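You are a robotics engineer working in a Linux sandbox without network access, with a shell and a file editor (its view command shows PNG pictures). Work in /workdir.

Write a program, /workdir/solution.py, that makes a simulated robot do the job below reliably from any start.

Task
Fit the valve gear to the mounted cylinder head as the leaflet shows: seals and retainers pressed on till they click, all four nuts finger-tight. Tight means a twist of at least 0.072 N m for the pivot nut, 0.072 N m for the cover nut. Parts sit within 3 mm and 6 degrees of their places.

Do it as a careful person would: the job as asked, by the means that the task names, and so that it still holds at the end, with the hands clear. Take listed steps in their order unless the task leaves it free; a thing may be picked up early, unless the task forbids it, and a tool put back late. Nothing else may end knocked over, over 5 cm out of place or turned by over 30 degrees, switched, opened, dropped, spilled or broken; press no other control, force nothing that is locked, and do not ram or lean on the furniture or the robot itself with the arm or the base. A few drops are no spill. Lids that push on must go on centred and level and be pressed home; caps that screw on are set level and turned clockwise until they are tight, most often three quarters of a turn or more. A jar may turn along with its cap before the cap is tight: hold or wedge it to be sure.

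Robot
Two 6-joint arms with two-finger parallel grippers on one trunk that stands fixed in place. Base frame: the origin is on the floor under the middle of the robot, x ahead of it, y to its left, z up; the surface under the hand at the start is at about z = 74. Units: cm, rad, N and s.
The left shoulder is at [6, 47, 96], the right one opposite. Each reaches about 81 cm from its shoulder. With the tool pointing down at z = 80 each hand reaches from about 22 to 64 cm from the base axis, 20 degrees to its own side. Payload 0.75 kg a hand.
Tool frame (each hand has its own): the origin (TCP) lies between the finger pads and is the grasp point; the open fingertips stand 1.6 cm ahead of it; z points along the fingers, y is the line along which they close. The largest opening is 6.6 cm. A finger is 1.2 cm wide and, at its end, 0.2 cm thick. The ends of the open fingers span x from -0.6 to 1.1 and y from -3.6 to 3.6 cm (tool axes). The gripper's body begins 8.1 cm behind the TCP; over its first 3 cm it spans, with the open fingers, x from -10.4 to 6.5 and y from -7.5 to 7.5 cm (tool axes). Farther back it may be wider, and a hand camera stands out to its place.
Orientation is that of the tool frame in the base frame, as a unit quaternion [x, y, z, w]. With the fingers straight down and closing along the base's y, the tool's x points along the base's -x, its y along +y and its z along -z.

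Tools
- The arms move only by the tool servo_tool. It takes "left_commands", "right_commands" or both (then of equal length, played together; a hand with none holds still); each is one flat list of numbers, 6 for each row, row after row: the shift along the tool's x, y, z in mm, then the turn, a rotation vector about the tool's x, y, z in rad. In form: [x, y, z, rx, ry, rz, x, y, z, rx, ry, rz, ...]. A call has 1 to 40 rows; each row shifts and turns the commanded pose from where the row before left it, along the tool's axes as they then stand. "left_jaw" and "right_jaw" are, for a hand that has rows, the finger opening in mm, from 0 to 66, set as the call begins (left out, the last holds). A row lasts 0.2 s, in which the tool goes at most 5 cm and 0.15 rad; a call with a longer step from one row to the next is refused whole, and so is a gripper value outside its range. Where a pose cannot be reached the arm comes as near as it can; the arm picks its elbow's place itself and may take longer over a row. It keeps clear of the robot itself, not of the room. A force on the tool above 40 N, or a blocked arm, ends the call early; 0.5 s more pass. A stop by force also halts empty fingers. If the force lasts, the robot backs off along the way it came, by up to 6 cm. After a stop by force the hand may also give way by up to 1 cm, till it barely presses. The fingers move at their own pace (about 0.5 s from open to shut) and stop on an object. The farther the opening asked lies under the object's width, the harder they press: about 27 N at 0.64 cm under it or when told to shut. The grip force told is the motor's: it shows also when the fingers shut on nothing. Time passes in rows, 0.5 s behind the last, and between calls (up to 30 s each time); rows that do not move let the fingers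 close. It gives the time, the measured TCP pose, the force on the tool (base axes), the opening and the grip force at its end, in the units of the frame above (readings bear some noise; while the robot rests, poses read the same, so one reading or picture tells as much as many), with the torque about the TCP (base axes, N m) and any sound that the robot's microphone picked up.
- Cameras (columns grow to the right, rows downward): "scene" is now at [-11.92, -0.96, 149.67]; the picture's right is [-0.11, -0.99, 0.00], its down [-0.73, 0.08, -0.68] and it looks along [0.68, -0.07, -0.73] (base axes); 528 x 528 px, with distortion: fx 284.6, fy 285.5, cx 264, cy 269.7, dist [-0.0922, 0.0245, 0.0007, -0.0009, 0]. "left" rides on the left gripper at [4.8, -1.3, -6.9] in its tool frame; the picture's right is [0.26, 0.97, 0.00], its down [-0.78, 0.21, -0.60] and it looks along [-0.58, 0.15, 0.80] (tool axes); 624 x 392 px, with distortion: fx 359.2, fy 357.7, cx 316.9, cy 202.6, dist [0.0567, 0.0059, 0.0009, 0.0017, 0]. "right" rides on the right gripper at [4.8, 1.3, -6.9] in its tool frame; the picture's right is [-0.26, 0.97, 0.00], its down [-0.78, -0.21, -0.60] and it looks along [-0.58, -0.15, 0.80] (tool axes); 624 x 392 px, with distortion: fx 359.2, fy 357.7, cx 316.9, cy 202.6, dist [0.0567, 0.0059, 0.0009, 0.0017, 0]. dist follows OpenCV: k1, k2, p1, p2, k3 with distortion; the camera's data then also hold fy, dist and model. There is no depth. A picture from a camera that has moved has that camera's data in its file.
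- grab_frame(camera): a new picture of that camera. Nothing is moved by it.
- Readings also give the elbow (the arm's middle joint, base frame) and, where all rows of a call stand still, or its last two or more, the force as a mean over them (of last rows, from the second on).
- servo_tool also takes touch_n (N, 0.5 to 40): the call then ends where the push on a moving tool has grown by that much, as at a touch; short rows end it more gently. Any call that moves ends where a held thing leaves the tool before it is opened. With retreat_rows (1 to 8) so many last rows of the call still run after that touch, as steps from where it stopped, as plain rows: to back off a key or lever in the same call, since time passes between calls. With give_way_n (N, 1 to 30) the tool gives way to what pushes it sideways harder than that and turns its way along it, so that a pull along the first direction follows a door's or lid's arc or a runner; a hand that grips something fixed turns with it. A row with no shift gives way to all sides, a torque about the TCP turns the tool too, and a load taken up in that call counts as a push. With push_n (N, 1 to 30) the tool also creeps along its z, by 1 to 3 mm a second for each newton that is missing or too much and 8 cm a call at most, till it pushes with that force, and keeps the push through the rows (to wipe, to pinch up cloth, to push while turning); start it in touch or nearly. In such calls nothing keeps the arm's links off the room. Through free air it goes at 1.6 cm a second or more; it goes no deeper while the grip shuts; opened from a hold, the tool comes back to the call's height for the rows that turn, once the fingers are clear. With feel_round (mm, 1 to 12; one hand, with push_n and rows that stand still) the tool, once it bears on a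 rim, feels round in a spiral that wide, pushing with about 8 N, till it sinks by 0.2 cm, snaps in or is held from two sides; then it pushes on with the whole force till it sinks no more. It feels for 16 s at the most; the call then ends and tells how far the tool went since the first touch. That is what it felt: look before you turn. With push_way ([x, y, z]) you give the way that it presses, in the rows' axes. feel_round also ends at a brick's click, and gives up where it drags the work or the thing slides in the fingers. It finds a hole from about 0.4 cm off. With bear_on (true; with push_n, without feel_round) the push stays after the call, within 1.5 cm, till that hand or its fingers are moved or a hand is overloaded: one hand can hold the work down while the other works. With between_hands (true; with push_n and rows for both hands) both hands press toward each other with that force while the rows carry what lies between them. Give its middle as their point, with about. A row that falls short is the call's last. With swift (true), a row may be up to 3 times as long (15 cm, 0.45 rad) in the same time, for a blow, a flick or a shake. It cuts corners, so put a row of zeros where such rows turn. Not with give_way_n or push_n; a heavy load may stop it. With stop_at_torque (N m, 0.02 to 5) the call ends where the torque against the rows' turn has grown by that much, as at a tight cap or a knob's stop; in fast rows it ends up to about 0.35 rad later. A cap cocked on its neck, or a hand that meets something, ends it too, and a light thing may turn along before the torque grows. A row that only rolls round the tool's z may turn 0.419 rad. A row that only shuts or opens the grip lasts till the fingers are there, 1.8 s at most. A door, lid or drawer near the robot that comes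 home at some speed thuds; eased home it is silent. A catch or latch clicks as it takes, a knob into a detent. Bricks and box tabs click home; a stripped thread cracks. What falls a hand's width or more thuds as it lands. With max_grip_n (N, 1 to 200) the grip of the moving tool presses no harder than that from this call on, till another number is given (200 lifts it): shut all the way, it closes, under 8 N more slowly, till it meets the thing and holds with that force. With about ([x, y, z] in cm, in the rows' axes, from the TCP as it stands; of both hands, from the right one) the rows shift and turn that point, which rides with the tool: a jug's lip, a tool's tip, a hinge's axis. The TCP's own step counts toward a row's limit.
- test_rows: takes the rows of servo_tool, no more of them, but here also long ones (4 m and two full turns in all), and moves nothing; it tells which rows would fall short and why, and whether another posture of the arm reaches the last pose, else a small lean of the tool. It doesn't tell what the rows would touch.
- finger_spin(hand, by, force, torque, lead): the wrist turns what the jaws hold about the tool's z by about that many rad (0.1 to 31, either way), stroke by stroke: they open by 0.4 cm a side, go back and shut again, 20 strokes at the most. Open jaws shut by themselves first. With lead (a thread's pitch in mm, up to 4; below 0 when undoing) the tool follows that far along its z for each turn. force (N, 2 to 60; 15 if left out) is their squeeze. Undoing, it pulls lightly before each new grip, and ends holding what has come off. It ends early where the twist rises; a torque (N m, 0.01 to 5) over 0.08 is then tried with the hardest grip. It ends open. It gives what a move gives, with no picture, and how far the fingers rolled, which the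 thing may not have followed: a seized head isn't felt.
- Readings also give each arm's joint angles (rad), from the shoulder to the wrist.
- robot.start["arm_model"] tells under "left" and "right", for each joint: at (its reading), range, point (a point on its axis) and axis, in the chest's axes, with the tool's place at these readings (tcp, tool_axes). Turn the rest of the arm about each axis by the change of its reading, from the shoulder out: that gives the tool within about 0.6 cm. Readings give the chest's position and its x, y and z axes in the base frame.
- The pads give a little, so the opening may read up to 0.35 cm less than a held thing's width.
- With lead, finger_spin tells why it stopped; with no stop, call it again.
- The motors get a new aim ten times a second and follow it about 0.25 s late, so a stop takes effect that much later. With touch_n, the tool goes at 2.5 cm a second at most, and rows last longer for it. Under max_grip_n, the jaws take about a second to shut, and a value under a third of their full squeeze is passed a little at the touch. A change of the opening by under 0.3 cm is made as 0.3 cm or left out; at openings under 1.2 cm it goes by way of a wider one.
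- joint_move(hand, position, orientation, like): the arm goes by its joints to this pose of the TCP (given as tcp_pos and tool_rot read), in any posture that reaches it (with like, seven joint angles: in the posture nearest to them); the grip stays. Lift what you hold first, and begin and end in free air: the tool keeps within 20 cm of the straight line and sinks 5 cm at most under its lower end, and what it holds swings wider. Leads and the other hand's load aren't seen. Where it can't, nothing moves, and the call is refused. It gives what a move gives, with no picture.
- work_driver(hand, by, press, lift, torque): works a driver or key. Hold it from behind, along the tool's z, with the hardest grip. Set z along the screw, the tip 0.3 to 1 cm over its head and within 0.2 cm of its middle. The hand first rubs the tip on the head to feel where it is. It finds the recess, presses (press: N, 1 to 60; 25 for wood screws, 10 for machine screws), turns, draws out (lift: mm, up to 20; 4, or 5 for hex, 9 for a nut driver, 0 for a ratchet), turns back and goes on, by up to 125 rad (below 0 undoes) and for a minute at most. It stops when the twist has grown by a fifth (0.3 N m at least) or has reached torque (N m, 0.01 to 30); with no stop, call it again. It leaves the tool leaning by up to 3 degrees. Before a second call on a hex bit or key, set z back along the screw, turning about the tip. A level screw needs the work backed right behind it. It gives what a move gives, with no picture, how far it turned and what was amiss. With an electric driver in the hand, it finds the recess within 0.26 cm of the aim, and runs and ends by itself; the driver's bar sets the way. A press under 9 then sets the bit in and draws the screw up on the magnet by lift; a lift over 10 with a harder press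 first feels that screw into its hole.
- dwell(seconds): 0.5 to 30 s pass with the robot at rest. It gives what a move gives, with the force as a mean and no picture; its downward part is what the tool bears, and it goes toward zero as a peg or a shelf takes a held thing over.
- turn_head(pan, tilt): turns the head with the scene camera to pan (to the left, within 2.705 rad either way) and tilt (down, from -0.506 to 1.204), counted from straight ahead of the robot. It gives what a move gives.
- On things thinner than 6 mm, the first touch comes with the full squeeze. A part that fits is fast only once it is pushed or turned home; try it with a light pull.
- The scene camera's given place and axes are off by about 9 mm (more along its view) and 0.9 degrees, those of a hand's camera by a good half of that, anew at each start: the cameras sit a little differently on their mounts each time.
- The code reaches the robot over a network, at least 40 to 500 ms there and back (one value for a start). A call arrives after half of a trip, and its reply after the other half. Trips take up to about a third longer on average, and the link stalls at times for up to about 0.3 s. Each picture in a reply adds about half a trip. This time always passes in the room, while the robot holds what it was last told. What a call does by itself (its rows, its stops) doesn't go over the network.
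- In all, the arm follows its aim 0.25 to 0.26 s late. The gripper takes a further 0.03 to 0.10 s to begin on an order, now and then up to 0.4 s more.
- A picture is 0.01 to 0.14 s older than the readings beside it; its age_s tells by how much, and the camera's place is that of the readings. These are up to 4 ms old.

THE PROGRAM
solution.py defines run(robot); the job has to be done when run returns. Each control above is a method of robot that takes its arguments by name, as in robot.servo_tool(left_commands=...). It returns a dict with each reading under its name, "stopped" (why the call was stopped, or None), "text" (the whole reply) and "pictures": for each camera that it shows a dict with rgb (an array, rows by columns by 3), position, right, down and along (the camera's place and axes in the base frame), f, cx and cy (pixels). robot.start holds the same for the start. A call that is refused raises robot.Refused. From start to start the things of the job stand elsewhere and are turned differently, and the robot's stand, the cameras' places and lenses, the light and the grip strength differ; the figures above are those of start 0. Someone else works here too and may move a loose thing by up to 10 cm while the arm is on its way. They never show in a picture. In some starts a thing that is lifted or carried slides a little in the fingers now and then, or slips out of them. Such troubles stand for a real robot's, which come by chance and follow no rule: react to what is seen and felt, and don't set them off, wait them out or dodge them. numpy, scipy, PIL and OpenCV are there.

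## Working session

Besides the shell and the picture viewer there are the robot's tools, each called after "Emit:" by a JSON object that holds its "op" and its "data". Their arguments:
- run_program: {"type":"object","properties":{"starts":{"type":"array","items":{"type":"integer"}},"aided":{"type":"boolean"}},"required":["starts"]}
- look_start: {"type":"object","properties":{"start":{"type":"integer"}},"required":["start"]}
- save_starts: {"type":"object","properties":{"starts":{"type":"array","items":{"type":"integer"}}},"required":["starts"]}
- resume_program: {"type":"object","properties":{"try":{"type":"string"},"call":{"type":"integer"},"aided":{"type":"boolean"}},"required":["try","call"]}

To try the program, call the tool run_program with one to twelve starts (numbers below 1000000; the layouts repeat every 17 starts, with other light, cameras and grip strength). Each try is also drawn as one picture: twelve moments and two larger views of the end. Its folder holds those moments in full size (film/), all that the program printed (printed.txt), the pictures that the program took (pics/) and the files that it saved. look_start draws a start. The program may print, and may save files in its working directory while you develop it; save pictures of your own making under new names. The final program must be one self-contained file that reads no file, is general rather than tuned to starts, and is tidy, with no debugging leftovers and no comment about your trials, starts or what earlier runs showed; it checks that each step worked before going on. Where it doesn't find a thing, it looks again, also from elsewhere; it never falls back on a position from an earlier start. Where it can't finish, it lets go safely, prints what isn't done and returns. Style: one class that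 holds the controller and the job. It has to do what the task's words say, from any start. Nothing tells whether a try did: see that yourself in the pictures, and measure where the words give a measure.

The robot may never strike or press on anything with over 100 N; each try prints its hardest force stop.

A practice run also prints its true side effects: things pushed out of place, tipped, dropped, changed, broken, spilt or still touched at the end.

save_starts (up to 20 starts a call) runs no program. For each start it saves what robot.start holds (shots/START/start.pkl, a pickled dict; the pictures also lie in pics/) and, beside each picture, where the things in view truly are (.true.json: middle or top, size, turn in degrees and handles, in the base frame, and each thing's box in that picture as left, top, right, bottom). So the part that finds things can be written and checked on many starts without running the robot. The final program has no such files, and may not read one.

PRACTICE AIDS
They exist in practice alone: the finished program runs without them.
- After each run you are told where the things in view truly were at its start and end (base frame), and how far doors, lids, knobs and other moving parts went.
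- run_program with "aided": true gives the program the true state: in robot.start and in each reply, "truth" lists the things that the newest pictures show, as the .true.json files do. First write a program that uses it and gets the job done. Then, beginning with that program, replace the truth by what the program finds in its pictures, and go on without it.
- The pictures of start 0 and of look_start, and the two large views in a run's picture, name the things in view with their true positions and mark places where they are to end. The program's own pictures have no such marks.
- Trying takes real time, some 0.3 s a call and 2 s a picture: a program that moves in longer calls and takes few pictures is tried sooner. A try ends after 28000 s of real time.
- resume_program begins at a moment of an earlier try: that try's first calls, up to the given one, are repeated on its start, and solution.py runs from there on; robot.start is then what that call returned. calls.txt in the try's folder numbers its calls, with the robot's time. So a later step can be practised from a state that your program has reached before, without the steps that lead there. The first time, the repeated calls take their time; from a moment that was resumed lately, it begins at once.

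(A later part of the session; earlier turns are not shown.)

```bash
cd /workdir; cat src/c_parts.py src/d_arm.py
```

```text
# ------------------------------------------------------------ the hand, the head, the parts

def box(x0, x1, half, z0, z1, y=0.0, edges="lhs"):
    return prism(rounded(x0, x1, half) + [0, y], z0, z1, edges=edges)


def slab(first, second, edges="lhs"):
    """A bar along x between two cross sections, each (x, half width, bottom, top)."""
    return solid(*([(x, w, z0), (x, -w, z0), (x, -w, z1), (x, w, z1)] for x, w, z0, z1 in (first, second)), edges=edges)


@functools.lru_cache(maxsize=200)
def fingers_form(opening, whole=False):
    """What a hand's camera sees of the fingers at an opening, in the tool's frame; whole, all of the hand."""
    sections = [(1.6, -0.56, 0.56, 0.0, 0.16), (-2.6, -0.58, 1.43, 0.4, 2.0), (-4.3, -1.1, 2.5, 0.45, 3.0),
                (-8.1, -1.5, 2.5, 0.45, 3.2)]
    if whole:
        sections[1:] = [(0.8, -0.63, 0.7, 0.05, 0.45), (-4.0, -2.22, 1.8, 0.45, 2.4), (-4.6, -2.4, 2.5, 0.45, 3.0),
                        (-8.1, -2.8, 2.5, 0.45, 3.2)]
    solids = []
    for side in (1, -1):
        rings = [[(x, side * (opening / 2 + y), z) for x, y in ((x0, y0), (x1, y0), (x1, y1), (x0, y1))]
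                 for z, x0, x1, y0, y1 in sections]
        solids += [solid(rings[k], rings[k + 1], edges="" if k else "ls") for k in range(len(rings) - 1)]
    if whole:
        solids += [box(-2.9, 2.6, 7.6, -11.1, -8.1), box(2.6, 6.5, 2.4, -9.3, -6.5), box(-10.4, -1.8, 3.5, -14.5, -10.2),
                   box(-2.8, 2.8, 2.9, -22, -11.1)]
    return shape(solids, 0.12)


def head_form():
    """The cylinder head; x points to its back, and its origin lies on the table under the cover studs."""
    wall = rounded(-5.01, 5.01, 5.11, 2.02, 3)
    solids = [box(-6.05, 6.85, 7.45, 0, 0.95), prism(rounded(-5.61, 5.83, 6.11, 2.43, 3), 0.95, 7.27, edges="h"),
              prism(wall, 7.7, 8.3, [post(0.42, 7.7, 8.3, 2.8, y, edges="h") for y in (2.2, -2.2)], edges="l"),
              prism(wall, 8.3, 9.3, [rounded(-4.39, 4.39, 4.49, 1.46, 3)], edges="hs"), post(0.84, 8.3, 9.3, 2.4)]
    for side in (1, -1):
        solids += [post(0.9, 7.7, 9.3, 0, 5.7 * side), post(0.8, 8.3, 8.6, -2.3, 2.2 * side),
                   post(0.85, 8.3, 9.3, 0.4, 2.2 * side), post(0.52, 9.3, 12.14, 0.4, 2.2 * side),
                   post(0.32, 8.6, 11.06, -2.3, 2.2 * side), post(0.36, 9.3, 15.0, 0, 5.7 * side, edges="ls")]
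        for x, y, radius, low, high, top in ((0, 5.7, 0.39, 15.0, 16.0, 0.31), (0.4, 2.2, 0.38, 12.14, 14.0, 0.3),
                                             (-2.3, 2.2, 0.26, 11.06, 12.3, 0.18)):
            solids += [post(radius, low, high - 0.1, x, y * side, edges="s"),
                       post(radius, high - 0.1, high, x, y * side, top, edges="hs")]
        solids += [prism(circle(0.55, x, 6.5 * side, 6), 0.95, 1.33) for x in (-5.07, 5.92)]
    return shape(solids, 0.2)


def stand_form(rods=()):
    """The wooden stand, with push rods in the holes at these y."""
    return shape([box(-1.5, 1.5, 4.0, 0, 3.0)] + [post(0.3, 3.0, 11.15, 0, y) for y in rods], 0.2)


def part_forms():
    """Each part stands on its origin, turned as it goes on the head."""
    holes = [circle(radius, x, y) for y in (2.2, -2.2) for radius, x in ((0.586, 0), (0.352, 2.4))]
    rim, pipe = rounded(-5.0, 5.0, 5.1, 2.0, 3), circle(0.4, 0, 6.28, 12)
    return {
        "seal": shape([post(0.645, 0, 0.9, bore=0.345)]),
        "spring": shape([post(1.125, 0, 3.0, bore=0.85)]),
        "retainer": shape([post(1.18, 0.45, 0.9, bore=0.3), post(0.8, 0, 0.45, bore=0.3)]),
        "plate": shape([prism(rounded(-1.05, 3.27, 3.3, 0.8), 0, 0.2, holes, "hs"), box(0.44, 2.77, 0.67, 0.2, 1.55)], 0.12),
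        "rod": shape([post(0.3, 0.15, 10.75)], 0.2),
        "rocker": shape([post(0.85, 0, 0.89, bore=0.52), post(0.715, 0, 0.745, 2.4),
                         slab((-0.5, 0.67, 0.25, 0.86), (-3.21, 0.4, 0.26, 0.735), "hs"),
                         slab((0.5, 0.66, 0.25, 0.86), (2.4, 0.6, 0.38, 0.78), "s"),
                         post(0.715, 0.745, 1.0, 2.4, top=0.46, edges="hs")], 0.1),
        "pivot nut": shape([prism(circle(0.81, sides=6), 0, 1.2, [circle(0.405)])], 0.1),
        "gasket": shape([prism(rim, 0, 0.2, [rounded(-4.315, 4.315, 4.42, 1.37, 3)])]
                        + [post(0.89, 0, 0.2, 0, y, bore=0.455) for y in (5.7, -5.7)], 0.2),
        "cover": shape([prism(rim, 0, 5.17), prism(rim, 5.17, 5.59, edges="hs", top=rounded(-4.54, 4.54, 4.63, 1.55, 3)),
                        box(-2.87, 2.87, 0.89, 5.59, 7.0),
                        solid(np.c_[np.full(12, 2.87), pipe], np.c_[np.full(12, 4.3), pipe], edges="hs")]
                       + [post(0.9, 0, 5.5, 0, y, bore=0.42) for y in (5.7, -5.7)], 0.2),
        "cover nut": shape([prism(circle(0.755, sides=6), 0.12, 1.0, [circle(0.405)]), post(0.9, 0, 0.12, bore=0.405)], 0.1),
        "stand": stand_form(),
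        "rack": stand_form((2, -2)),
        "sticks": shape([box(x - 0.4, x + 0.4, 5.92, 0, 0.8) for x in (-2.68, 2.68)], 0.2),
        "leaflet": shape([prism(rounded(-9.65, -9.4, 21), 0, 26.5, top=rounded(5.0, 5.25, 21))], 1.0),
        "head": head_form()}


def cloud_of(form, gap=0.3):
    """Points all over a shape's sides and tops, for keeping the hand clear of it."""
    points = []
    for body in form.solids:
        step = gap * (5 if body.radius > 20 else 1.6 if body.radius > 6 else 1)
        points += [row[:3] for row in edge_samples(body, gap, "lh")]
        after_low, after_high, lid = np.roll(body.low, -1, 0), np.roll(body.high, -1, 0), body.high.mean(0)
        for a, b, c, d in zip(body.low, after_low, body.high, after_high):
            across = np.linspace(0, 1, int(norm(b - a) / step) + 1, endpoint=False)[:, None]
            low, high = a + (b - a) * across, c + (d - c) * across
            side = [low + (high - low) * share for share in np.linspace(0, 1, int(norm(c - a) / step) + 2)]
            top = [high + (lid - high) * share for share in np.linspace(0, 1, int(norm(lid - c) / step) + 2)]
            spots = np.vstack(side + top)
            for hole in body.holes:
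                spots = spots[(spots @ hole.normals[:-2].T - hole.offsets[:-2]).max(1) > 0]
            points += list(spots)
    points = np.array(points)
    return points[np.unique(np.round(points / (0.6 * gap)), axis=0, return_index=True)[1]]


# The turn after which a thing looks the same; 0 for a round one.
PERIOD = {name: angle * DEG for angle, names in ((0, ("seal", "spring", "retainer", "rod")), (60, ("pivot nut", "cover nut")),
                                                 (180, ("gasket", "stand", "sticks")),
                                                 (360, ("plate", "rocker", "cover", "rack", "head", "leaflet")))
          for name in names}

# The turns about its x axis, in degrees, after which a part that has toppled comes to rest.
TOPPLED = {"seal": (90,), "spring": (90,), "retainer": (180,), "plate": (180, 153, -153), "rod": (90,),
           "rocker": (90, -90, 180), "pivot nut": (90,), "cover nut": (180, 105)}
TWO_ENDED = ("seal", "spring", "rod", "pivot nut")


def stances_of(name, form, toppled):
    """The poses in which a thing can lie on the bench, with its middle over the origin."""
    stances = []
    for angle in (0,) * (name != "rod") + TOPPLED.get(name, ()) * toppled:
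        axes = turn([angle * DEG, 0, 0])
        height = 0.5 * (name == "gasket") - (form.corners @ axes[2]).min()
        stances.append(pose([*-(axes @ form.centre)[:2], height], axes=axes))
    return stances


def middle_of(thing):
    return apply(thing.pose, thing.form.centre)


def has_toppled(thing):
    return not thing.seat and lean_of(thing.pose) > 1


def grips_of(name):
    """Where a part is taken: (x, y, height of the fingertips, heading of the hand, width, cost)."""
    both = (0, math.pi)
    if name == "plate":
        along = [(1.6, 0.7, 0, 0.0), (1.6, 0.7, math.pi, 0.0), (2.55, 0.9, 0, 0.3), (2.85, 1.2, 0, 1.0)]
        across = [(0.0, 0.7, 0.0), (0.55, 1.15, 1.0)]
        return ([(x, 0, z, way, 1.34, cost) for x, z, way, cost in along]
                + [(1.6, y * side, z, side * math.pi / 2, 2.33, cost) for y, z, cost in across for side in (1, -1)])
    if name == "rocker":
        return [(0, 0, 0.22, way, 1.7, 0.0) for way in both]
    if name == "gasket":
        corners = [(side * 3.0 + 1.6 * math.cos(a), -3.1 + 1.6 * math.sin(a), a + math.pi / 2)
                   for side, angles in ((1, (-15, -45, -75)), (-1, (-105, -135, -165))) for a in np.array(angles) * DEG]
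        sides = [(x, -4.76, 0.0) for x in (-2.3, 2.3)] + [(-4.66, y, math.pi / 2) for y in (-2.3, 0, 2.3)]
        return [(x, y, -0.1, heading + way, 0.67, cost) for spots, cost in ((sides, 0.0), (corners, 0.4))
                for x, y, heading in spots for way in both]
    if name == "cover":
        return [(x, 0, 6.1, way, 2.2, 0.3 * abs(x)) for x in (-1.8, 0, 1.8) for way in both]
    height, width = {"seal": (0.25, 1.3), "spring": (1.9, 2.3), "retainer": (0.28, 2.4), "rod": (9.0, 0.6),
                     "pivot nut": (0.35, 1.4), "cover nut": (0.42, 1.3)}[name]
    return [(0, 0, height, 30 * DEG, width, 0.0)]


def pinches_of(name):
    """Where a toppled part can be pinched: (point, the line along which the fingers close, width)."""
    if name == "rocker":
        return [([0, 0, 0.45], level(math.pi / 2), 1.7), ([0, 0, 0.45], UP, 0.9)]
    if name == "plate":
        return [([1.11, 0, 0.1], level(0), 4.3)]
    height, width = {"seal": (0.45, 1.3), "spring": (1.5, 2.3), "retainer": (0.68, 2.4), "pivot nut": (0.6, 1.6),
                     "cover nut": (0.45, 1.65)}[name]
    return [([0, 0, height], level(angle * DEG), width) for angle in range(0, 180, 20)]


def hand_pose(spot, heading, tilt, over):
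    """The tool's pose with its fingertips at the spot."""
    axes = tool_axes(heading, tilt, over)
    return pose(np.array(spot, float) - 1.6 * axes[:, 2], axes=axes)


def pressing_pose(spot, head, axes, z):
    """The tool's pose with its fingertips' lowest corners on a part that stands at this height over its seat."""
    corner = np.array([np.clip(-4 * axes[2, 0], -0.5, 0.5), 0, 1.6])
    return pose(apply(head, [*spot.place[:2, 3], z + PRESSED[spot.name][0]]) - axes @ corner, axes=axes)


def stroke_pose(spot, head, z, heading, tilt, over):
    """The tool's pose for turning a nut that stands at z: low on its flats, yet clear of what lies under them."""
    floor = spot.place[2, 3] if spot.name == "pivot nut" else z
    middle = apply(head, [*spot.place[:2, 3], max(z + 0.2, floor + 0.42 + 0.35 * math.sin(tilt))])
    return hand_pose(middle + 0.4 * math.sin(tilt) * level(heading), heading, tilt, over)


def seat(name, base, x, y, z, gates, leave, sway=0.0):
    """A part's place on a base, the heights at which it meets a stud's tip, a step or a hole, and where to let go.

    Where the camera cannot line the part up well, the hand sways by so much on the way down.
    """
    return Record(name=name, base=base, place=pose([x, y, z]), gates=gates, entry=gates[0], leave=leave, sway=sway,
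                  period=0 if "nut" in name else PERIOD[name], part=None, efforts=0, done=False)


def assembly(head):
    """The leaflet's seats in their order."""
    pair, one = (2.2, -2.2), (0,)
    steps = [("seal", -2.3, pair, 8.9, [12.3], 11.7), ("spring", -2.3, pair, 8.4, [12.3], 8.9),
             ("retainer", -2.3, pair, 11.1, [12.3], 11.7), ("plate", 0.4, one, 9.3, [14.0, 12.14], 9.6),
             ("rod", 2.8, pair, 1.5, [9.5, 8.4], 2.0), ("rocker", 0.4, pair, 12.14, [14.0], 12.3),
             ("pivot nut", 0.4, pair, 13.05, [14.0], 13.8), ("gasket", 0, one, 9.3, [16.0], 9.6, 0.17),
             ("cover", 0, one, 9.5, [16.0], 9.7), ("cover nut", 0, (5.7, -5.7), 15.1, [16.0], 15.8)]
    return [seat(name, head, x, y, *heights) for name, x, ys, *heights in steps for y in ys]


SQUEEZE = {"gasket": 6.0}
PITCH = 0.125

# The parts that click home: their height, and the opening at which both fingertips stand on them.
PRESSED = {"seal": (0.9, 0.92), "retainer": (0.9, 1.3)}

# Each tint's range of greenness, blueness and brightness against the bench.
TINTS = {"green": ((0.22, 9), (0.2, 9), (-9, 9)), "blue": ((-0.25, 0.2), (0.68, 9), (-9, 9)),
         "red": ((-9, -0.2), (-9, 9), (-9, 9)), "brass": ((0.075, 0.3), (-9, 0.5), (-0.9, 9)),
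         "steel": ((-0.05, 0.07), (0.17, 0.7), (-0.9, 9)), "black": ((-0.12, 0.15), (-0.1, 0.7), (-9, -0.7)),
         "cork": ((-0.06, 0.1), (-0.6, -0.04), (0.1, 9)), "wood": ((-0.04, 0.09), (-0.15, 0.17), (0.1, 9)),
         "bench": ((-0.05, 0.05), (-0.17, 0.17), (-0.8, 0.35))}

# What can be found on the bench: its tint, the least share of it that has the tint, and how well its edges usually fit.
LOOKS = {"cover": ("red", 0.5, 0.68), "gasket": ("cork", 0.25, 0.88), "sticks": ("wood", 0.3, 0.8),
         "rack": ("wood", 0.25, 0.68), "plate": ("brass", 0.5, 0.87), "rocker": ("steel", 0.35, 0.69),
         "spring": ("blue", 0.4, 0.77), "retainer": ("steel", 0.7, 0.73), "cover nut": ("brass", 0.3, 0.77),
         "pivot nut": ("black", 0.18, 0.86), "seal": ("green", 0.3, 0.79), "rod": ("steel", 0.4, 0.8)}
SURE = 0.72
BIG = ("cover", "gasket", "sticks", "rack")
SMALL = [name for name in LOOKS if name not in BIG]

# The solids, with their tints, that tell which way round a thing lies.
MARKS = {"cover": [(3, "steel")], "rocker": [(4, "brass")], "gasket": [(1, "cork"), (2, "cork")]}


def usual_score(name):
    return LOOKS[name][2] if name in LOOKS else 0.68


# -------------------------------------------------------------------------- kinematics

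JOINTS = [0, 1, 3, 4, 5, 6]


def about_y(angle):
    c, s = math.cos(angle), math.sin(angle)
    return np.array([[c, 0, s], [0, 1, 0], [-s, 0, c]])


def about_z(angle):
    c, s = math.cos(angle), math.sin(angle)
    return np.array([[c, -s, 0], [s, c, 0], [0, 0, 1]])


def links_of(model, chest):
    """An arm's measures, from the robot's own model of it."""
    at, points = np.array(model["at"])[JOINTS], np.array(model["point"])[JOINTS] + chest
    side = np.sign(model["axis"][0][2])
    upper = about_y(-at[1]) @ about_z(-side * at[0]) @ (points[2] - points[1])
    return Record(shoulder=points[1], upper=upper * [1, 0, 1], fore=norm(points[4] - points[2]),
                  hand=norm(model["tcp"] + chest - points[4]), signs=np.array([side, 1, 1, side, 1, side]),
                  limits=np.array(model["range"])[JOINTS])


def forward(links, q, full=False):
    """The tool's pose at these joint angles; in full, also a point on each joint's axis, and the axes."""
    waist = about_z(q[0])
    fore = waist @ about_y(q[1] + q[2])
    rolled = fore @ about_z(q[3])
    axes = rolled @ about_y(q[4]) @ about_z(q[5])
    elbow = links.shoulder + waist @ about_y(q[1]) @ links.upper
    wrist = elbow + fore[:, 2] * links.fore
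    tool = pose(wrist + axes[:, 2] * links.hand, axes=axes)
    if not full:
        return tool
    return (tool, np.array([links.shoulder, links.shoulder, elbow, wrist, wrist, wrist]),
            np.array([UP, waist[:, 1], waist[:, 1], fore[:, 2], rolled[:, 1], axes[:, 2]]))


def jacobian_of(links, q):
    tool, points, axes = forward(links, q, True)
    return np.vstack([np.cross(axes, tool[:3, 3] - points).T, axes.T])


def inverse(links, tool, bend=1):
    """The joint angles for a tool pose, with the wrist bent this way, or None out of reach."""
    wrist = tool[:3, 3] - tool[:3, 2] * links.hand - links.shoulder
    upper, fore, distance = norm(links.upper), links.fore, norm(wrist)
    if not 12 < distance < upper + fore:
        return None
    crook = math.atan2(links.upper[0], links.upper[2])
    lift = math.acos((distance ** 2 + upper ** 2 - fore ** 2) / (2 * distance * upper))
    a, b = bearing(wrist), math.acos(wrist[2] / distance) - lift - crook
    c = math.acos((distance ** 2 - upper ** 2 - fore ** 2) / (2 * upper * fore)) + crook
    rest = (about_z(a) @ about_y(b + c)).T @ tool[:3, :3]
    return np.array([a, b, c, math.atan2(bend * rest[1, 2], bend * rest[0, 2]), bend * lean_of(rest),
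                     math.atan2(bend * rest[2, 1], -bend * rest[2, 0])])


def weight_on(links, q):
    """Roughly the torque (N m) that the arm's own weight puts on each joint."""
    tool, points, axes = forward(links, q, True)
    masses = [(0.8, (points[1] + points[2]) / 2, 2), (0.9, (points[2] + 2 * points[3]) / 3, 3),
              (0.9, apply(tool, [-1, 0, -10]), 6)]
    return sum(np.sum(axes * np.cross(middle - points, -0.098 * mass * UP), 1) * (np.arange(6) < count)
               for mass, middle, count in masses)


def tool_axes(heading, tilt, over):
    """The fingers down and tilted toward the heading, with the camera over them or under them."""
    return about_z(heading) @ about_y(math.pi - tilt) @ about_z(math.pi * over)


def carried_to(point, origin):
    """How a small shift and turn about the origin moves a pose that lies at the point."""
    out = np.eye(6)
    out[:3, 3:] = np.cross(np.eye(3), point - origin).T
    return out


def spread_along(axes, spread):
    """The covariance, in base axes, of shifts and turns with these spreads along the given axes."""
    both = np.kron(np.eye(2), axes[:3, :3]) * spread
    return both @ both.T
```

```bash
cd /workdir; cat src/g_plan.py
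```

```text
    # ----------------------------------------------------------------------- planning

    def clearance(self, tool, opening, skip=None, load=None, limit=1.5):
        """How far the hand, and a (shape, pose in the hand) that it carries, keep from the things, table and trunk."""
        x, _, z = apply(tool, self.shell).T
        gap = min(limit, z.min() - TABLE - 0.6, np.maximum(x - TRUNK[0], z - TRUNK[1]).min())
        hand = fingers_form(round(min(opening, 6.6), 1), True)
        for form, place in [(hand, tool)] + ([(load[0], tool @ load[1])] if load else []):
            back, middle = inv(place), apply(place, form.centre)
            low = apply(place, form.corners)[:, 2].min()
            for thing in self.things:
                if thing is not skip and norm(middle_of(thing) - middle) < form.radius + thing.form.radius + limit:
                    cloud = self.clouds[thing.name]
                    cloud = cloud[cloud @ thing.pose[2, :3] > low - thing.pose[2, 3] - limit - 1]
                    gap = gap_to(form, apply(back @ thing.pose, cloud), gap)
        return gap

    def room(self, arm, tool, opening, limit=1.5):
        """The clearance of a hand with what it now holds."""
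        held = arm.holds
        if not held:
            return self.clearance(tool, opening, limit=limit)
        low = apply(tool @ held.place, held.thing.form.corners)[:, 2].min() - TABLE
        return min(self.clearance(tool, arm.opening, held.thing, (held.thing.form, held.place), limit), low + 0.5)

    def strain(self, arm, *tools):
        """How ill a pose, and those that follow it in one motion, suit the arm; infinite out of reach."""
        worst, last = 0.0, None
        for tool in tools:
            q = self.joints_for(arm, tool)
            if (q is None or q[2] < 0.42 or q[4] < 0.2 or abs(q[5]) > 2.98
                    or (last is not None and np.abs(q - last).max() > 1.6)):
                return math.inf
            cost = (3 * (max(0.8 - q[2], 0) / 0.4) ** 2 + max(0.55 - q[4], 0) * 3 + max(abs(q[5]) - 2.8, 0) * 5
                    + 0.3 * abs(q[3]))
            worst, last = max(worst, cost if last is None else 0.6 * cost), q
        return worst

    @staticmethod
    def holds_of(name):
        """All the ways to hold a part: the tool's pose in its frame, and the pose, maybe askew, in which it is taken."""
        holds = []
        for (x, y, z, heading, width, cost), tilt, over in itertools.product(grips_of(name), np.arange(0, 51, 5) * DEG, (0, 1)):
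            z = z if name == "gasket" else max(z, 0.56 * math.sin(tilt) + (0.2 if name == "cover nut" else 0.1))
            slant = abs(tilt - 30 * DEG) if over else tilt + 30 * DEG
            for skew in np.array([0, -15, 15, -30, 30] if x and PERIOD[name] > math.pi else [0]) * DEG:
                holds.append(Record(place=hand_pose([x, y, z], heading, tilt, over), width=width,
                                    take=hand_pose([x, y, z], heading + skew, tilt, over),
                                    kind=(x, y, heading, over, round(tilt / (20 * DEG))),
                                    span=width / math.cos(skew) + 2.2 * abs(math.tan(skew)), slant=(slant / (30 * DEG)) ** 2,
                                    cost=cost + tilt + 4 * max(tilt - 35 * DEG, 0) + 7 * abs(skew)))
        return holds

    @staticmethod
    def turns_of(place, period):
        """The poses in which a thing of this symmetry looks as it does at the place."""
        step = period or 10 * DEG
        return [place @ pose(yaw=step * k) for k in range(round(2 * math.pi / step))]

    @staticmethod
    def dip_of(tool, opening):
        """By how much a pose has to be raised to keep the fingertips off the table."""
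        return max(TABLE + 0.04 - apply(tool, fingers_form(round(opening, 1)).corners)[:, 2].min(), 0.0)

    @staticmethod
    def rise_of(thing):
        """How far a thing has to be lifted to come free."""
        if thing.seat:
            return max(TABLE + thing.seat.entry + 1.0 - thing.pose[2, 3], 1.8)
        return 3.4 if thing.base else 1.8

    def stand_off(self, arm, tool, skip):
        """A pose behind and above a grasp from which the camera sees the thing, or None."""
        for back, up in ((5, 2), (4, 4), (6, 0.5), (2, 6), (3, 1.5), (1.5, 3.5)):
            place = shifted(tool, up * UP - back * tool[:3, 2])
            _, down, along = apply(inv(place @ arm.mount), apply(tool, [0, 0, 1.6]))
            if abs(down) < 0.44 * along and self.strain(arm, tool, place) < math.inf and all(
                    self.clearance(blend(shifted(tool, 1.2 * UP), place, share), 2.5 + share, skip) > 0.4 for share in (1, 0.5)):
                return place
        return None

    def reach_cost(self, arm, thing, place, grip, width, least=0.14):
        """The cost of taking or leaving a thing at this place, with the tool at the pose grip in its frame."""
        dip = self.dip_of(place @ grip, width)
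        tool, things, gap = shifted(place @ grip, dip * UP), self.things, 1.5
        for up in (0, 1.2):
            gap = self.clearance(shifted(tool, up * UP), width + 0.9, thing, limit=gap)
            if gap < least or dip > 0.4:
                return math.inf
        self.things = [Record(**{**vars(thing), "pose": place})]
        own = self.clearance(tool, width + 0.7, limit=0.3)
        self.things = things
        if own < least - 0.02 or self.stand_off(arm, tool, thing) is None:
            return math.inf
        return 1.5 * max(1.2 - gap, 0) ** 2 + 3 * (0.3 - own) + 12 * dip

    def depth_for(self, place, grip, width, spot, thing=None):
        """How low the hand can take a part toward its seat, and the hand's least clearance on the way."""
        lowest, least, z, step = math.inf, 0.6, spot.entry + 1, 0.6
        while step > 0.1 and lowest > spot.leave:
            gap = self.clearance(shifted(place, (z - spot.place[2, 3]) * UP) @ grip, width + 0.4, thing, limit=0.6)
            if gap >= 0.14:
                lowest, least = z, min(least, gap)
            elif lowest == math.inf:
                break
            else:
                step /= 2
            z = max(lowest - step, spot.leave)
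        return lowest, least

    def seat_cost(self, hold, place, spot, thing):
        lowest, least = self.depth_for(place, hold.place, hold.width, spot, thing)
        if lowest > max(min(spot.entry - 1.2, spot.gates[-1] - 0.4), spot.leave + 0.01):
            return math.inf
        for angle in (20, 40, 60) if "nut" in spot.name else ():
            turned = place @ pose(UP * (spot.leave - spot.place[2, 3]), -angle * DEG) @ hold.place
            least = min(least, self.clearance(turned, hold.width + 0.8, thing, limit=0.6))
        return 0.6 * (lowest - spot.leave) + 2 * (0.6 - least) if least >= 0.14 else math.inf

    def choices(self, arm, grip, places, moves=(), rise=0.0):
        """Rows of (strain, pose), best first, for the places that the arm reaches, also after moves or a rise."""
        tools = np.array([move @ grip for move in (np.eye(4), *moves)])
        rows = [(self.strain(arm, *(place @ tools), *[shifted(place @ grip, rise * UP)] * bool(rise)), place) for place in places]
        return sorted([row for row in rows if row[0] < math.inf], key=lambda row: row[0])

    @staticmethod
    def cheapest(rows, extra):
        """The row of (cost, choice) that is best once a further, slowly reckoned cost is added."""
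        best = (math.inf, None)
        for cost, choice in rows:
            if cost >= best[0] - 0.05:
                break
            best = min(best, (cost + extra(choice), choice), key=lambda row: row[0])
        return best

    @staticmethod
    def ranked(ways, rough, exact, count):
        """The best rows of (exact cost, way); a way's rough cost is no higher and quick to reckon."""
        rows = []
        for way in sorted(ways, key=rough):
            if rough(way) == math.inf or (len(rows) >= count and rough(way) > rows[count - 1][0]):
                break
            rows = sorted(rows + [(exact(way), way)], key=lambda row: row[0])
        return [row for row in rows[:count] if row[0] < math.inf]

    def ways_for(self, thing):
        """For each arm and hold, the poses of the thing in which the arm reaches it."""
        starts = self.turns_of(thing.pose, PERIOD[thing.name])
        if has_toppled(thing):
            starts += [start @ pose(2 * thing.form.centre, axes=turn([math.pi, 0, 0])) for start in starts]
        ways = [Record(arm=arm, hold=hold, take=None, taking=self.choices(arm, hold.take, starts, rise=self.rise_of(thing)))
                for arm in self.arms for hold in self.holds_of(thing.name)]
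        for way in ways:
            way.hold.cost += 1.5 * self.shunned[way.arm.name, way.hold.kind]
            way.rough_take = way.taking[0][0] + way.hold.cost if way.taking else math.inf
        return ways

    def take_cost(self, thing, way):
        way.take = way.take or self.cheapest(way.taking,
                                             lambda at: self.reach_cost(way.arm, thing, at, way.hold.take, way.hold.span))
        return way.take[0] + way.hold.cost

    def takers(self, thing, ways, count):
        return self.ranked(ways, lambda way: way.rough_take, lambda way: self.take_cost(thing, way), count)

    def plan_carry(self, thing, spot):
        """How to take a thing on toward its seat: straight there, or first to a better place or stance."""
        if has_toppled(thing) and thing.name != "rod":
            return self.plan_righting(thing)
        ends, ways = self.turns_of(self.head.pose @ spot.place, spot.period), self.ways_for(thing)
        if not self.takers(thing, ways, 1):
            return None
        turns = [pose(UP, -angle * DEG) for angle in (30, 60) if "nut" in thing.name]
        fine = 0.1 if thing.name in ("gasket", "cover", "pivot nut", "cover nut") else 0.6
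        for way in ways:
            way.fit, way.fitting = None, self.choices(way.arm, way.hold.place, ends, turns, spot.entry + 1.3 - spot.place[2, 3])
            way.rough_fit = way.fitting[0][0] + fine * way.hold.slant if way.fitting else math.inf

        def fit_cost(way):
            way.fit = way.fit or self.cheapest(way.fitting, lambda at: self.seat_cost(way.hold, at, spot, thing))
            return way.fit[0] + fine * way.hold.slant

        plan = None
        for cost, way in self.ranked(ways, lambda w: w.rough_take + w.rough_fit,
                                     lambda w: self.take_cost(thing, w) + fit_cost(w), 1):
            plan = Record(cost=cost, arm=way.arm, hold=way.hold, start=way.take[1], end=way.fit[1], final=True)
        if plan and (plan.cost < 4.5 or thing.name == "gasket"):
            return plan
        sides = [[way for way in ways if way.arm is arm] for arm in self.arms]
        takers = [row for side in sides for row in self.takers(thing, side, 10)]
        fitters = [row for side in sides * bool(takers)
                   for row in self.ranked(side, lambda w: w.rough_fit + w.hold.cost, lambda w: fit_cost(w) + w.hold.cost, 7)]
        return self.plan_stop(thing, takers, fitters, plan) if fitters else plan

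    def plan_stop(self, thing, takers, fitters, plan):
        """Improves on a plan, if it can, by setting the thing down where a better hold can take it over."""
        rows = []
        for turns in self.free_poses(thing):
            legs = [sorted([(cost + strain, (way, at)) for cost, way in ways
                            for strain, at in self.choices(way.arm, way.hold.place, turns)[:3]], key=lambda leg: leg[0])
                    for ways in (takers, fitters)]
            if all(legs):
                rows.append((legs[0][0][0] + legs[1][0][0] + 2.5, legs))
        for rough, legs in sorted(rows, key=lambda row: row[0])[:80]:
            if plan and rough > plan.cost - 0.3:
                break
            best = [self.cheapest(side[:6], lambda leg: self.reach_cost(leg[0].arm, thing, leg[1], leg[0].hold.place,
                                                                        leg[0].hold.width)) for side in legs]
            cost = best[0][0] + best[1][0] + 2.5
            if cost < (plan.cost if plan else math.inf):
                way, end = best[0][1]
                plan = Record(cost=cost, arm=way.arm, hold=way.hold, start=way.take[1], end=end, final=False)
        return plan

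    def footprints(self, thing):
        """Points on the bench that other things stand on or over."""
        points = np.vstack([apply(other.pose, self.clouds[other.name][::5]) for other in self.things if other is not thing])
        return points * [1, 1, 0] + (TABLE + 0.1) * UP

    def free_places(self, thing, count):
        """The roomiest places of the bench for a thing, not far from the middle of the arms' reach."""
        taken, rows, chosen = self.footprints(thing), [], []
        radius = np.linalg.norm(thing.form.corners[:, :2], axis=1).max()
        for x, y in itertools.product(np.arange(radius - 23, 10, 1.5), np.arange(radius - 38, 38 - radius, 2)):
            place = apply(self.head.pose, [x, y, 0]) * [1, 1, 0] + TABLE * UP
            room = np.linalg.norm(taken - place, axis=1).min() - 0.75 * radius
            if room > 0.8 and max(-x, abs(y) - 5) > 9 + 0.7 * radius:
                rows.append((min(room, 4.0) - 0.08 * abs(place[1]) - 0.1 * abs(place[0] - 37), place))
        for _, place in sorted(rows, key=lambda row: -row[0]):
            if len(chosen) < count and all(norm(place - other) > 4 for other in chosen):
                chosen.append(place)
        return chosen

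    def free_holes(self):
        """The stand's empty holes, as seats."""
        return [seat("rod", stand, 0, y, 0.4, [3.0], 0.6, 0.2) for stand in self.things if stand.name == "stand"
                for y in (2, -2) if not any(rod.base is stand and rod.offset[1, 3] * y > 0 for rod in self.things)]

    def free_poses(self, thing):
        """Ways to leave a thing for a while, each as the poses in which it looks the same."""
        yaws = np.arange(0, PERIOD[thing.name] or 1e-3, 15 * DEG)
        if thing.name == "rod":
            poses = [hole.base.pose @ hole.place for hole in self.free_holes()]
        elif thing.name == "gasket":
            poses = [sticks.pose @ pose(0.8 * UP, yaw) for sticks in self.things if sticks.name == "sticks" for yaw in yaws]
        else:
            taken = self.footprints(thing)
            poses = [pose(place, yaw) for place in self.free_places(thing, 11) for yaw in yaws]
            poses = [place for place in poses if gap_to(thing.form, apply(inv(place), taken), 1.0) > 0.8]
        return [self.turns_of(place, PERIOD[thing.name] or 20 * DEG) for place in poses]

    def plan_righting(self, thing):
        """How to pinch a toppled part so that the hand can then turn it upright, or nearly."""
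        rows, places = [], self.free_places(thing, 5)
        for arm, (point, line, width), side, tilt, over in itertools.product(
                self.arms, pinches_of(thing.name), (1, -1), np.array([10, 20, 30, 35, 40, 45]) * DEG, (0, 1)):
            across = thing.pose[:3, :3] @ line
            axes = tool_axes(bearing(across) + side * math.pi / 2, tilt, over)
            tool = pose(apply(thing.pose, point) - 1.1 * axes[:, 2], axes=axes)
            tool = shifted(tool, self.dip_of(tool, width) * UP)
            grip, kind = inv(thing.pose) @ tool, (round(yaw_of(tool @ pose(axes=about_y(math.pi)))), over)
            left = max(self.slant_in_hand(thing, grip)[0] - 55 * DEG, 0)
            if abs(across[2]) < 0.25:
                cost = self.strain(arm, tool, shifted(tool, 1.8 * UP)) + tilt + 1.5 * self.shunned[arm.name, kind]
                hold = Record(place=grip, take=grip, width=width, span=width, kind=kind)
                rows.append((cost + (left / (30 * DEG)) ** 2, Record(arm=arm, hold=hold, start=thing.pose, end=None,
                                                                     final=False, left=left)))

        def further(plan):
            cost = self.reach_cost(plan.arm, thing, thing.pose, plan.hold.place, plan.hold.width)
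            if cost < math.inf:
                cost += self.plan_release(plan.arm, thing, plan.hold.place, plan.hold.width, places)[0]
            return cost - (plan.left / (30 * DEG)) ** 2

        cost, plan = self.cheapest(sorted(rows, key=lambda row: row[0]), further)
        return plan and Record(**vars(plan), cost=cost)

    @staticmethod
    def slant_in_hand(thing, grip):
        """By what angle, and about which of the tool's axes, a held part leans when the fingers point down."""
        top = grip[2, :3] * (-np.sign(grip[2, 2]) if thing.name in TWO_ENDED else 1)
        return math.acos(np.clip(-top[2], -1, 1)), unit(np.cross(-UP, top))

    def plan_release(self, arm, thing, grip, width, places):
        """The cost and the tool's pose for letting a part go low over the bench, as upright as the hand can hold it."""
        (slant, axis), rows = self.slant_in_hand(thing, grip), []
        for tilt in np.unique(np.minimum(np.arange(30, 66, 5) * DEG, slant)):
            tool = pose(axes=tool_axes(0, 0, 0) @ turn(-axis * tilt))
            part = apply(tool @ inv(grip), thing.form.corners)
            low = min(part[:, 2].min(), apply(tool, fingers_form(round(width + 1.2, 1)).corners)[:, 2].min(),
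                      apply(tool, self.shell)[:, 2].min() - 1.0) - 0.15
            tool, fall = shifted(tool, [*-part.mean(0)[:2], -low]), part[:, 2].min() - low
            for place, yaw in itertools.product(places * bool(fall < 3), np.arange(0, 360, 20) * DEG):
                at = pose(place, yaw) @ tool
                cost = self.strain(arm, at, shifted(at, -2.5 * at[:3, 2]), shifted(at, 2 * UP))
                rows.append((cost + ((slant - tilt) / (30 * DEG)) ** 2 + 0.5 * fall, at))

        def crowding(at):
            gap = self.clearance(at, width + 1.2, thing, (thing.form, inv(grip)), 0.5)
            return 0.0 if gap >= 0.5 else math.inf

        return self.cheapest(sorted(rows, key=lambda row: row[0]), crowding)

    def within_reach(self, thing, spot, place):
        """Whether, when its turn comes, a hand can take a part from this place, and from a little beside it too."""
        things, earlier = self.things, self.seats[:self.seats.index(spot)]
        gone = {other.name for other in earlier} - {spot.name}
        self.things = [other for other in things if other is not thing and (other.seat or other.name not in gone)]
        self.things += [self.new_thing(other.name, self.head.pose @ other.place) for other in earlier if not other.part]
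        fine = all(self.plan_carry(self.new_thing(thing.name, shifted(place, 0.5 * way)), spot)
                   for way in (level(bearing((self.head.pose - place)[:2, 3])), level(0)))
        self.things = things
        return fine

    def pushers(self):
        """What can push a part: shut fingers, a rod in the hand, or one that is first taken from the stand."""
        out, foot = [], pose(0.25 * UP)
        for arm in self.arms:
            if arm.holds:
                load = (arm.holds.thing.form, arm.holds.place)
                out.append(Record(arm=arm, grip=foot @ inv(arm.holds.place), load=load, rod=None, cost=0.0))
            else:
                out += [Record(arm=arm, grip=hand_pose((0.2 + 0.56 * math.sin(tilt)) * UP, 0, tilt, over), load=None,
                               rod=None, cost=tilt + 0.5 * (1 - over))
                        for tilt in np.arange(0, 51, 10) * DEG for over in (0, 1)]
        for rod in [rod for rod in self.loose("rod") if rod.base and not any(arm.holds for arm in self.arms)]:
            out += [Record(arm=way.arm, grip=foot @ way.hold.place, load=(rod.form, inv(way.hold.place)), rod=rod,
                           cost=cost + 2 + 0.5 * (way.hold.place[2, 0] < -0.2), hold=way.hold, start=way.take[1])
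                    for cost, way in self.takers(rod, self.ways_for(rod), 44)]
        return out

    def plan_push(self, thing, pushers, way, length):
        """The cost and the means for pushing a part so far along this way."""
        middle = middle_of(thing) * [1, 1, 0] + TABLE * UP
        points = apply(thing.pose, self.clouds[thing.name]) - middle
        behind = 1.4 - (points @ way)[np.abs(points @ np.cross(way, UP)) < 0.6].min()
        shift, rows = (length + 1.0) * way, []
        for pusher, place in itertools.product(pushers, self.turns_of(pose(middle - behind * way), 15 * DEG)):
            tool = place @ pusher.grip
            cost = self.strain(pusher.arm, tool, shifted(tool, shift), shifted(tool, 3.5 * UP))
            rows.append((pusher.cost + cost, Record(**vars(pusher), place=place, shift=shift)))

        def crowding(push):
            gap = 1.0
            for share, up in ((0, 0), (1, 0), (0.5, 0), (0, 2)):
                tool = shifted(push.place @ push.grip, share * shift + up * UP)
                gap = self.clearance(tool, 0.6 if push.load else 0, thing if share else push.rod, push.load, gap)
                if gap < 0.3:
                    return math.inf
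            return (5 + 20 * self.shunned[push.arm.name, "push"]) * (1 - gap) ** 2

        return self.cheapest(sorted(rows, key=lambda row: row[0]), crowding)

    def plan_shove(self, thing, spot):
        """The next push on the shortest free way to a place where a hand can take the part, or None."""
        others = np.vstack([apply(other.pose, self.clouds[other.name]) for other in self.things if other is not thing])
        pushers, ways = self.pushers(), [level(yaw_of(self.head.pose) + k * math.pi / 8) for k in range(16)]

        def gap(shift):
            return gap_to(thing.form, apply(inv(shifted(thing.pose, shift)), others), 0.6)

        least, front, best = gap(0 * UP) - 0.1, self.head.pose[0, 3] - 23 + thing.form.radius, (math.inf, None)
        for distance in np.arange(1.5, 16, 1.5):
            ways = [way for way in ways if gap(distance * way) > least and middle_of(thing)[0] + distance * way[0] > front]
            for way in ways:
                if 1.5 * distance + 1 < best[0] and self.within_reach(thing, spot, shifted(thing.pose, distance * way)):
                    cost, push = self.plan_push(thing, pushers, way, min(distance + 0.5, 3.5))
                    self.note("  shove option", distance, round(bearing(way) / DEG), cost)
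                    best = min(best, (cost + 1.5 * distance, push), key=lambda row: row[0])
                    ways = [other for other in ways if other is not way]
        return best[1]

    def plan_press(self, spot):
        """The arm and the tool's axes for pressing a part home; a way that was tried before counts as worse."""
        rows = []
        for arm, heading, tilt, over in itertools.product(self.arms, np.arange(0, 360, 15), np.arange(0, 41, 5), (0, 1)):
            axes = tool_axes(heading * DEG, tilt * DEG, over)
            tools = [pressing_pose(spot, self.head.pose, axes, z) for z in (spot.place[2, 3], spot.entry + 1.2)]
            turning = norm(step_between(self.tool(arm), tools[0])[3:])
            cost = self.strain(arm, *tools) + 2 * tilt * DEG + 0.2 * turning + 0.5 * arm.parked
            rows.append((cost + 0.6 * self.shunned[arm.name, heading // 60], (arm, heading, tools[0])))

        def crowding(choice):
            room = self.clearance(choice[2], PRESSED[spot.name][1] + 0.6, spot.part, limit=0.4)
            return 6 * (0.4 - room) if room > 0.1 else math.inf

        _, choice = self.cheapest(sorted(rows, key=lambda row: row[0]), crowding)
        if choice is None:
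            raise Trouble(f"no hand can press the {spot.name}")
        self.shunned[choice[0].name, choice[1] // 60] += 1
        self.note("PRESS", choice[0].name, choice[1], 180 - lean_of(choice[2]) / DEG, _)
        return choice[0], choice[2][:3, :3]

    def plan_strokes(self, spot, width):
        """The arm, the hand's tilt and the range of headings for turning a nut on its stud."""
        best = (math.inf, None)
        for arm, tilt, over in itertools.product(self.arms, np.arange(0, 51, 5) * DEG, (0, 1)):
            headings = bearing(self.head.pose[:3, 3] - arm.links.shoulder) + np.arange(120, -121, -10) * DEG
            tools = [stroke_pose(spot, self.head.pose, spot.place[2, 3], heading, tilt, over) for heading in headings]
            costs = np.array([max(self.strain(arm, shifted(tool, up * UP)) for up in (0, 1)) for tool in tools])
            if np.sum(costs < math.inf) < 7 or tilt + costs.min() > best[0]:
                continue
            for k in np.flatnonzero(costs < math.inf):
                room = self.clearance(tools[k], width + 0.9, spot.part, limit=0.5)
                costs[k] += 8 * (0.5 - room) if room > 0 else math.inf
            for steps, extra in ((12, 0.0), (6, 1.0)):
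                for k in range(len(headings) - steps):
                    cost = costs[k:k + steps + 1].max() + extra + tilt + 0.5 * over
                    if cost < best[0] and self.line(arm, tools[k:k + steps + 1], tools[k]):
                        best = (cost, Record(arm=arm, tilt=tilt, over=over, first=headings[k], last=headings[k + steps]))
        if best[1] is None:
            raise Trouble(f"no hand can turn the {spot.name}")
        return best[1]

    def travel(self, arm, goal, opening=None):
        """Takes the hand to a pose through free air, over whatever stands between."""
        for other in self.arms:
            if other is not arm and not other.parked:
                self.park(other)
        end = None if goal is None else self.joints_near(arm, goal)
        if end is None:
            raise Trouble("a pose is out of reach")
        self.swing(arm, end, opening)

    def swing(self, arm, end, opening=None):
        held, width = arm.holds, max(arm.opening, opening or 0)

        def gap(q):
            return self.room(arm, self.tool(arm, q), width, 2.0)

        def raised(q, height):
            tool = self.tool(arm, q)
            rise = max(height - tool[2, 3], 0) / norm((tool[:3, 3] - arm.links.shoulder)[:2])
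            return q - [0, min(rise, 0.5), 0, 0, -0.5 * min(rise, 0.5, arm.links.limits[4, 1] - 0.1 - q[4]), 0]

        far = norm(self.tool(arm, end)[:3, 3] - self.tool(arm)[:3, 3]) > 8 or np.abs(end - arm.q).max() > 0.5
        hang = held.thing.form.radius if held else 0
        needs, best = (gap(arm.q), gap(end)), (-math.inf, None)
        for height in TABLE + np.array([9 + hang if far else 0, 13, 17, 21, 25, 30, 35]):
            path = [arm.q, raised(arm.q, height), raised(end, height), end]
            counts = [int(np.abs(b - a).max() / 0.03) + 1 for a, b in zip(path, path[1:])]
            samples = np.vstack([np.linspace(a, b, n + 1)[1:] for a, b, n in zip(path, path[1:], counts)])
            worst = math.inf
            for q in samples[np.random.default_rng(0).permutation(len(samples))]:
                need = min(1.5, *(0.7 * have + 12 * np.abs(q - at).max() for have, at in zip(needs, (arm.q, end))))
                worst = min(worst, gap(q) - need)
                if worst < min(best[0], 0):
                    break
            best = max(best, (worst, samples), key=lambda row: row[0])
            if worst >= 0:
                break
        if not arm.synced and needs[0] > 1.9:
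            self.sync(arm)
        self.glide(arm, best[1], 4.0 if far else 2.0, opening=opening)

    def park(self, arm):
        self.swing(arm, self.joints_for(arm, pose([27, 44 * arm.side, 108], axes=tool_axes(0, 0, 0))))
        arm.parked = True
```

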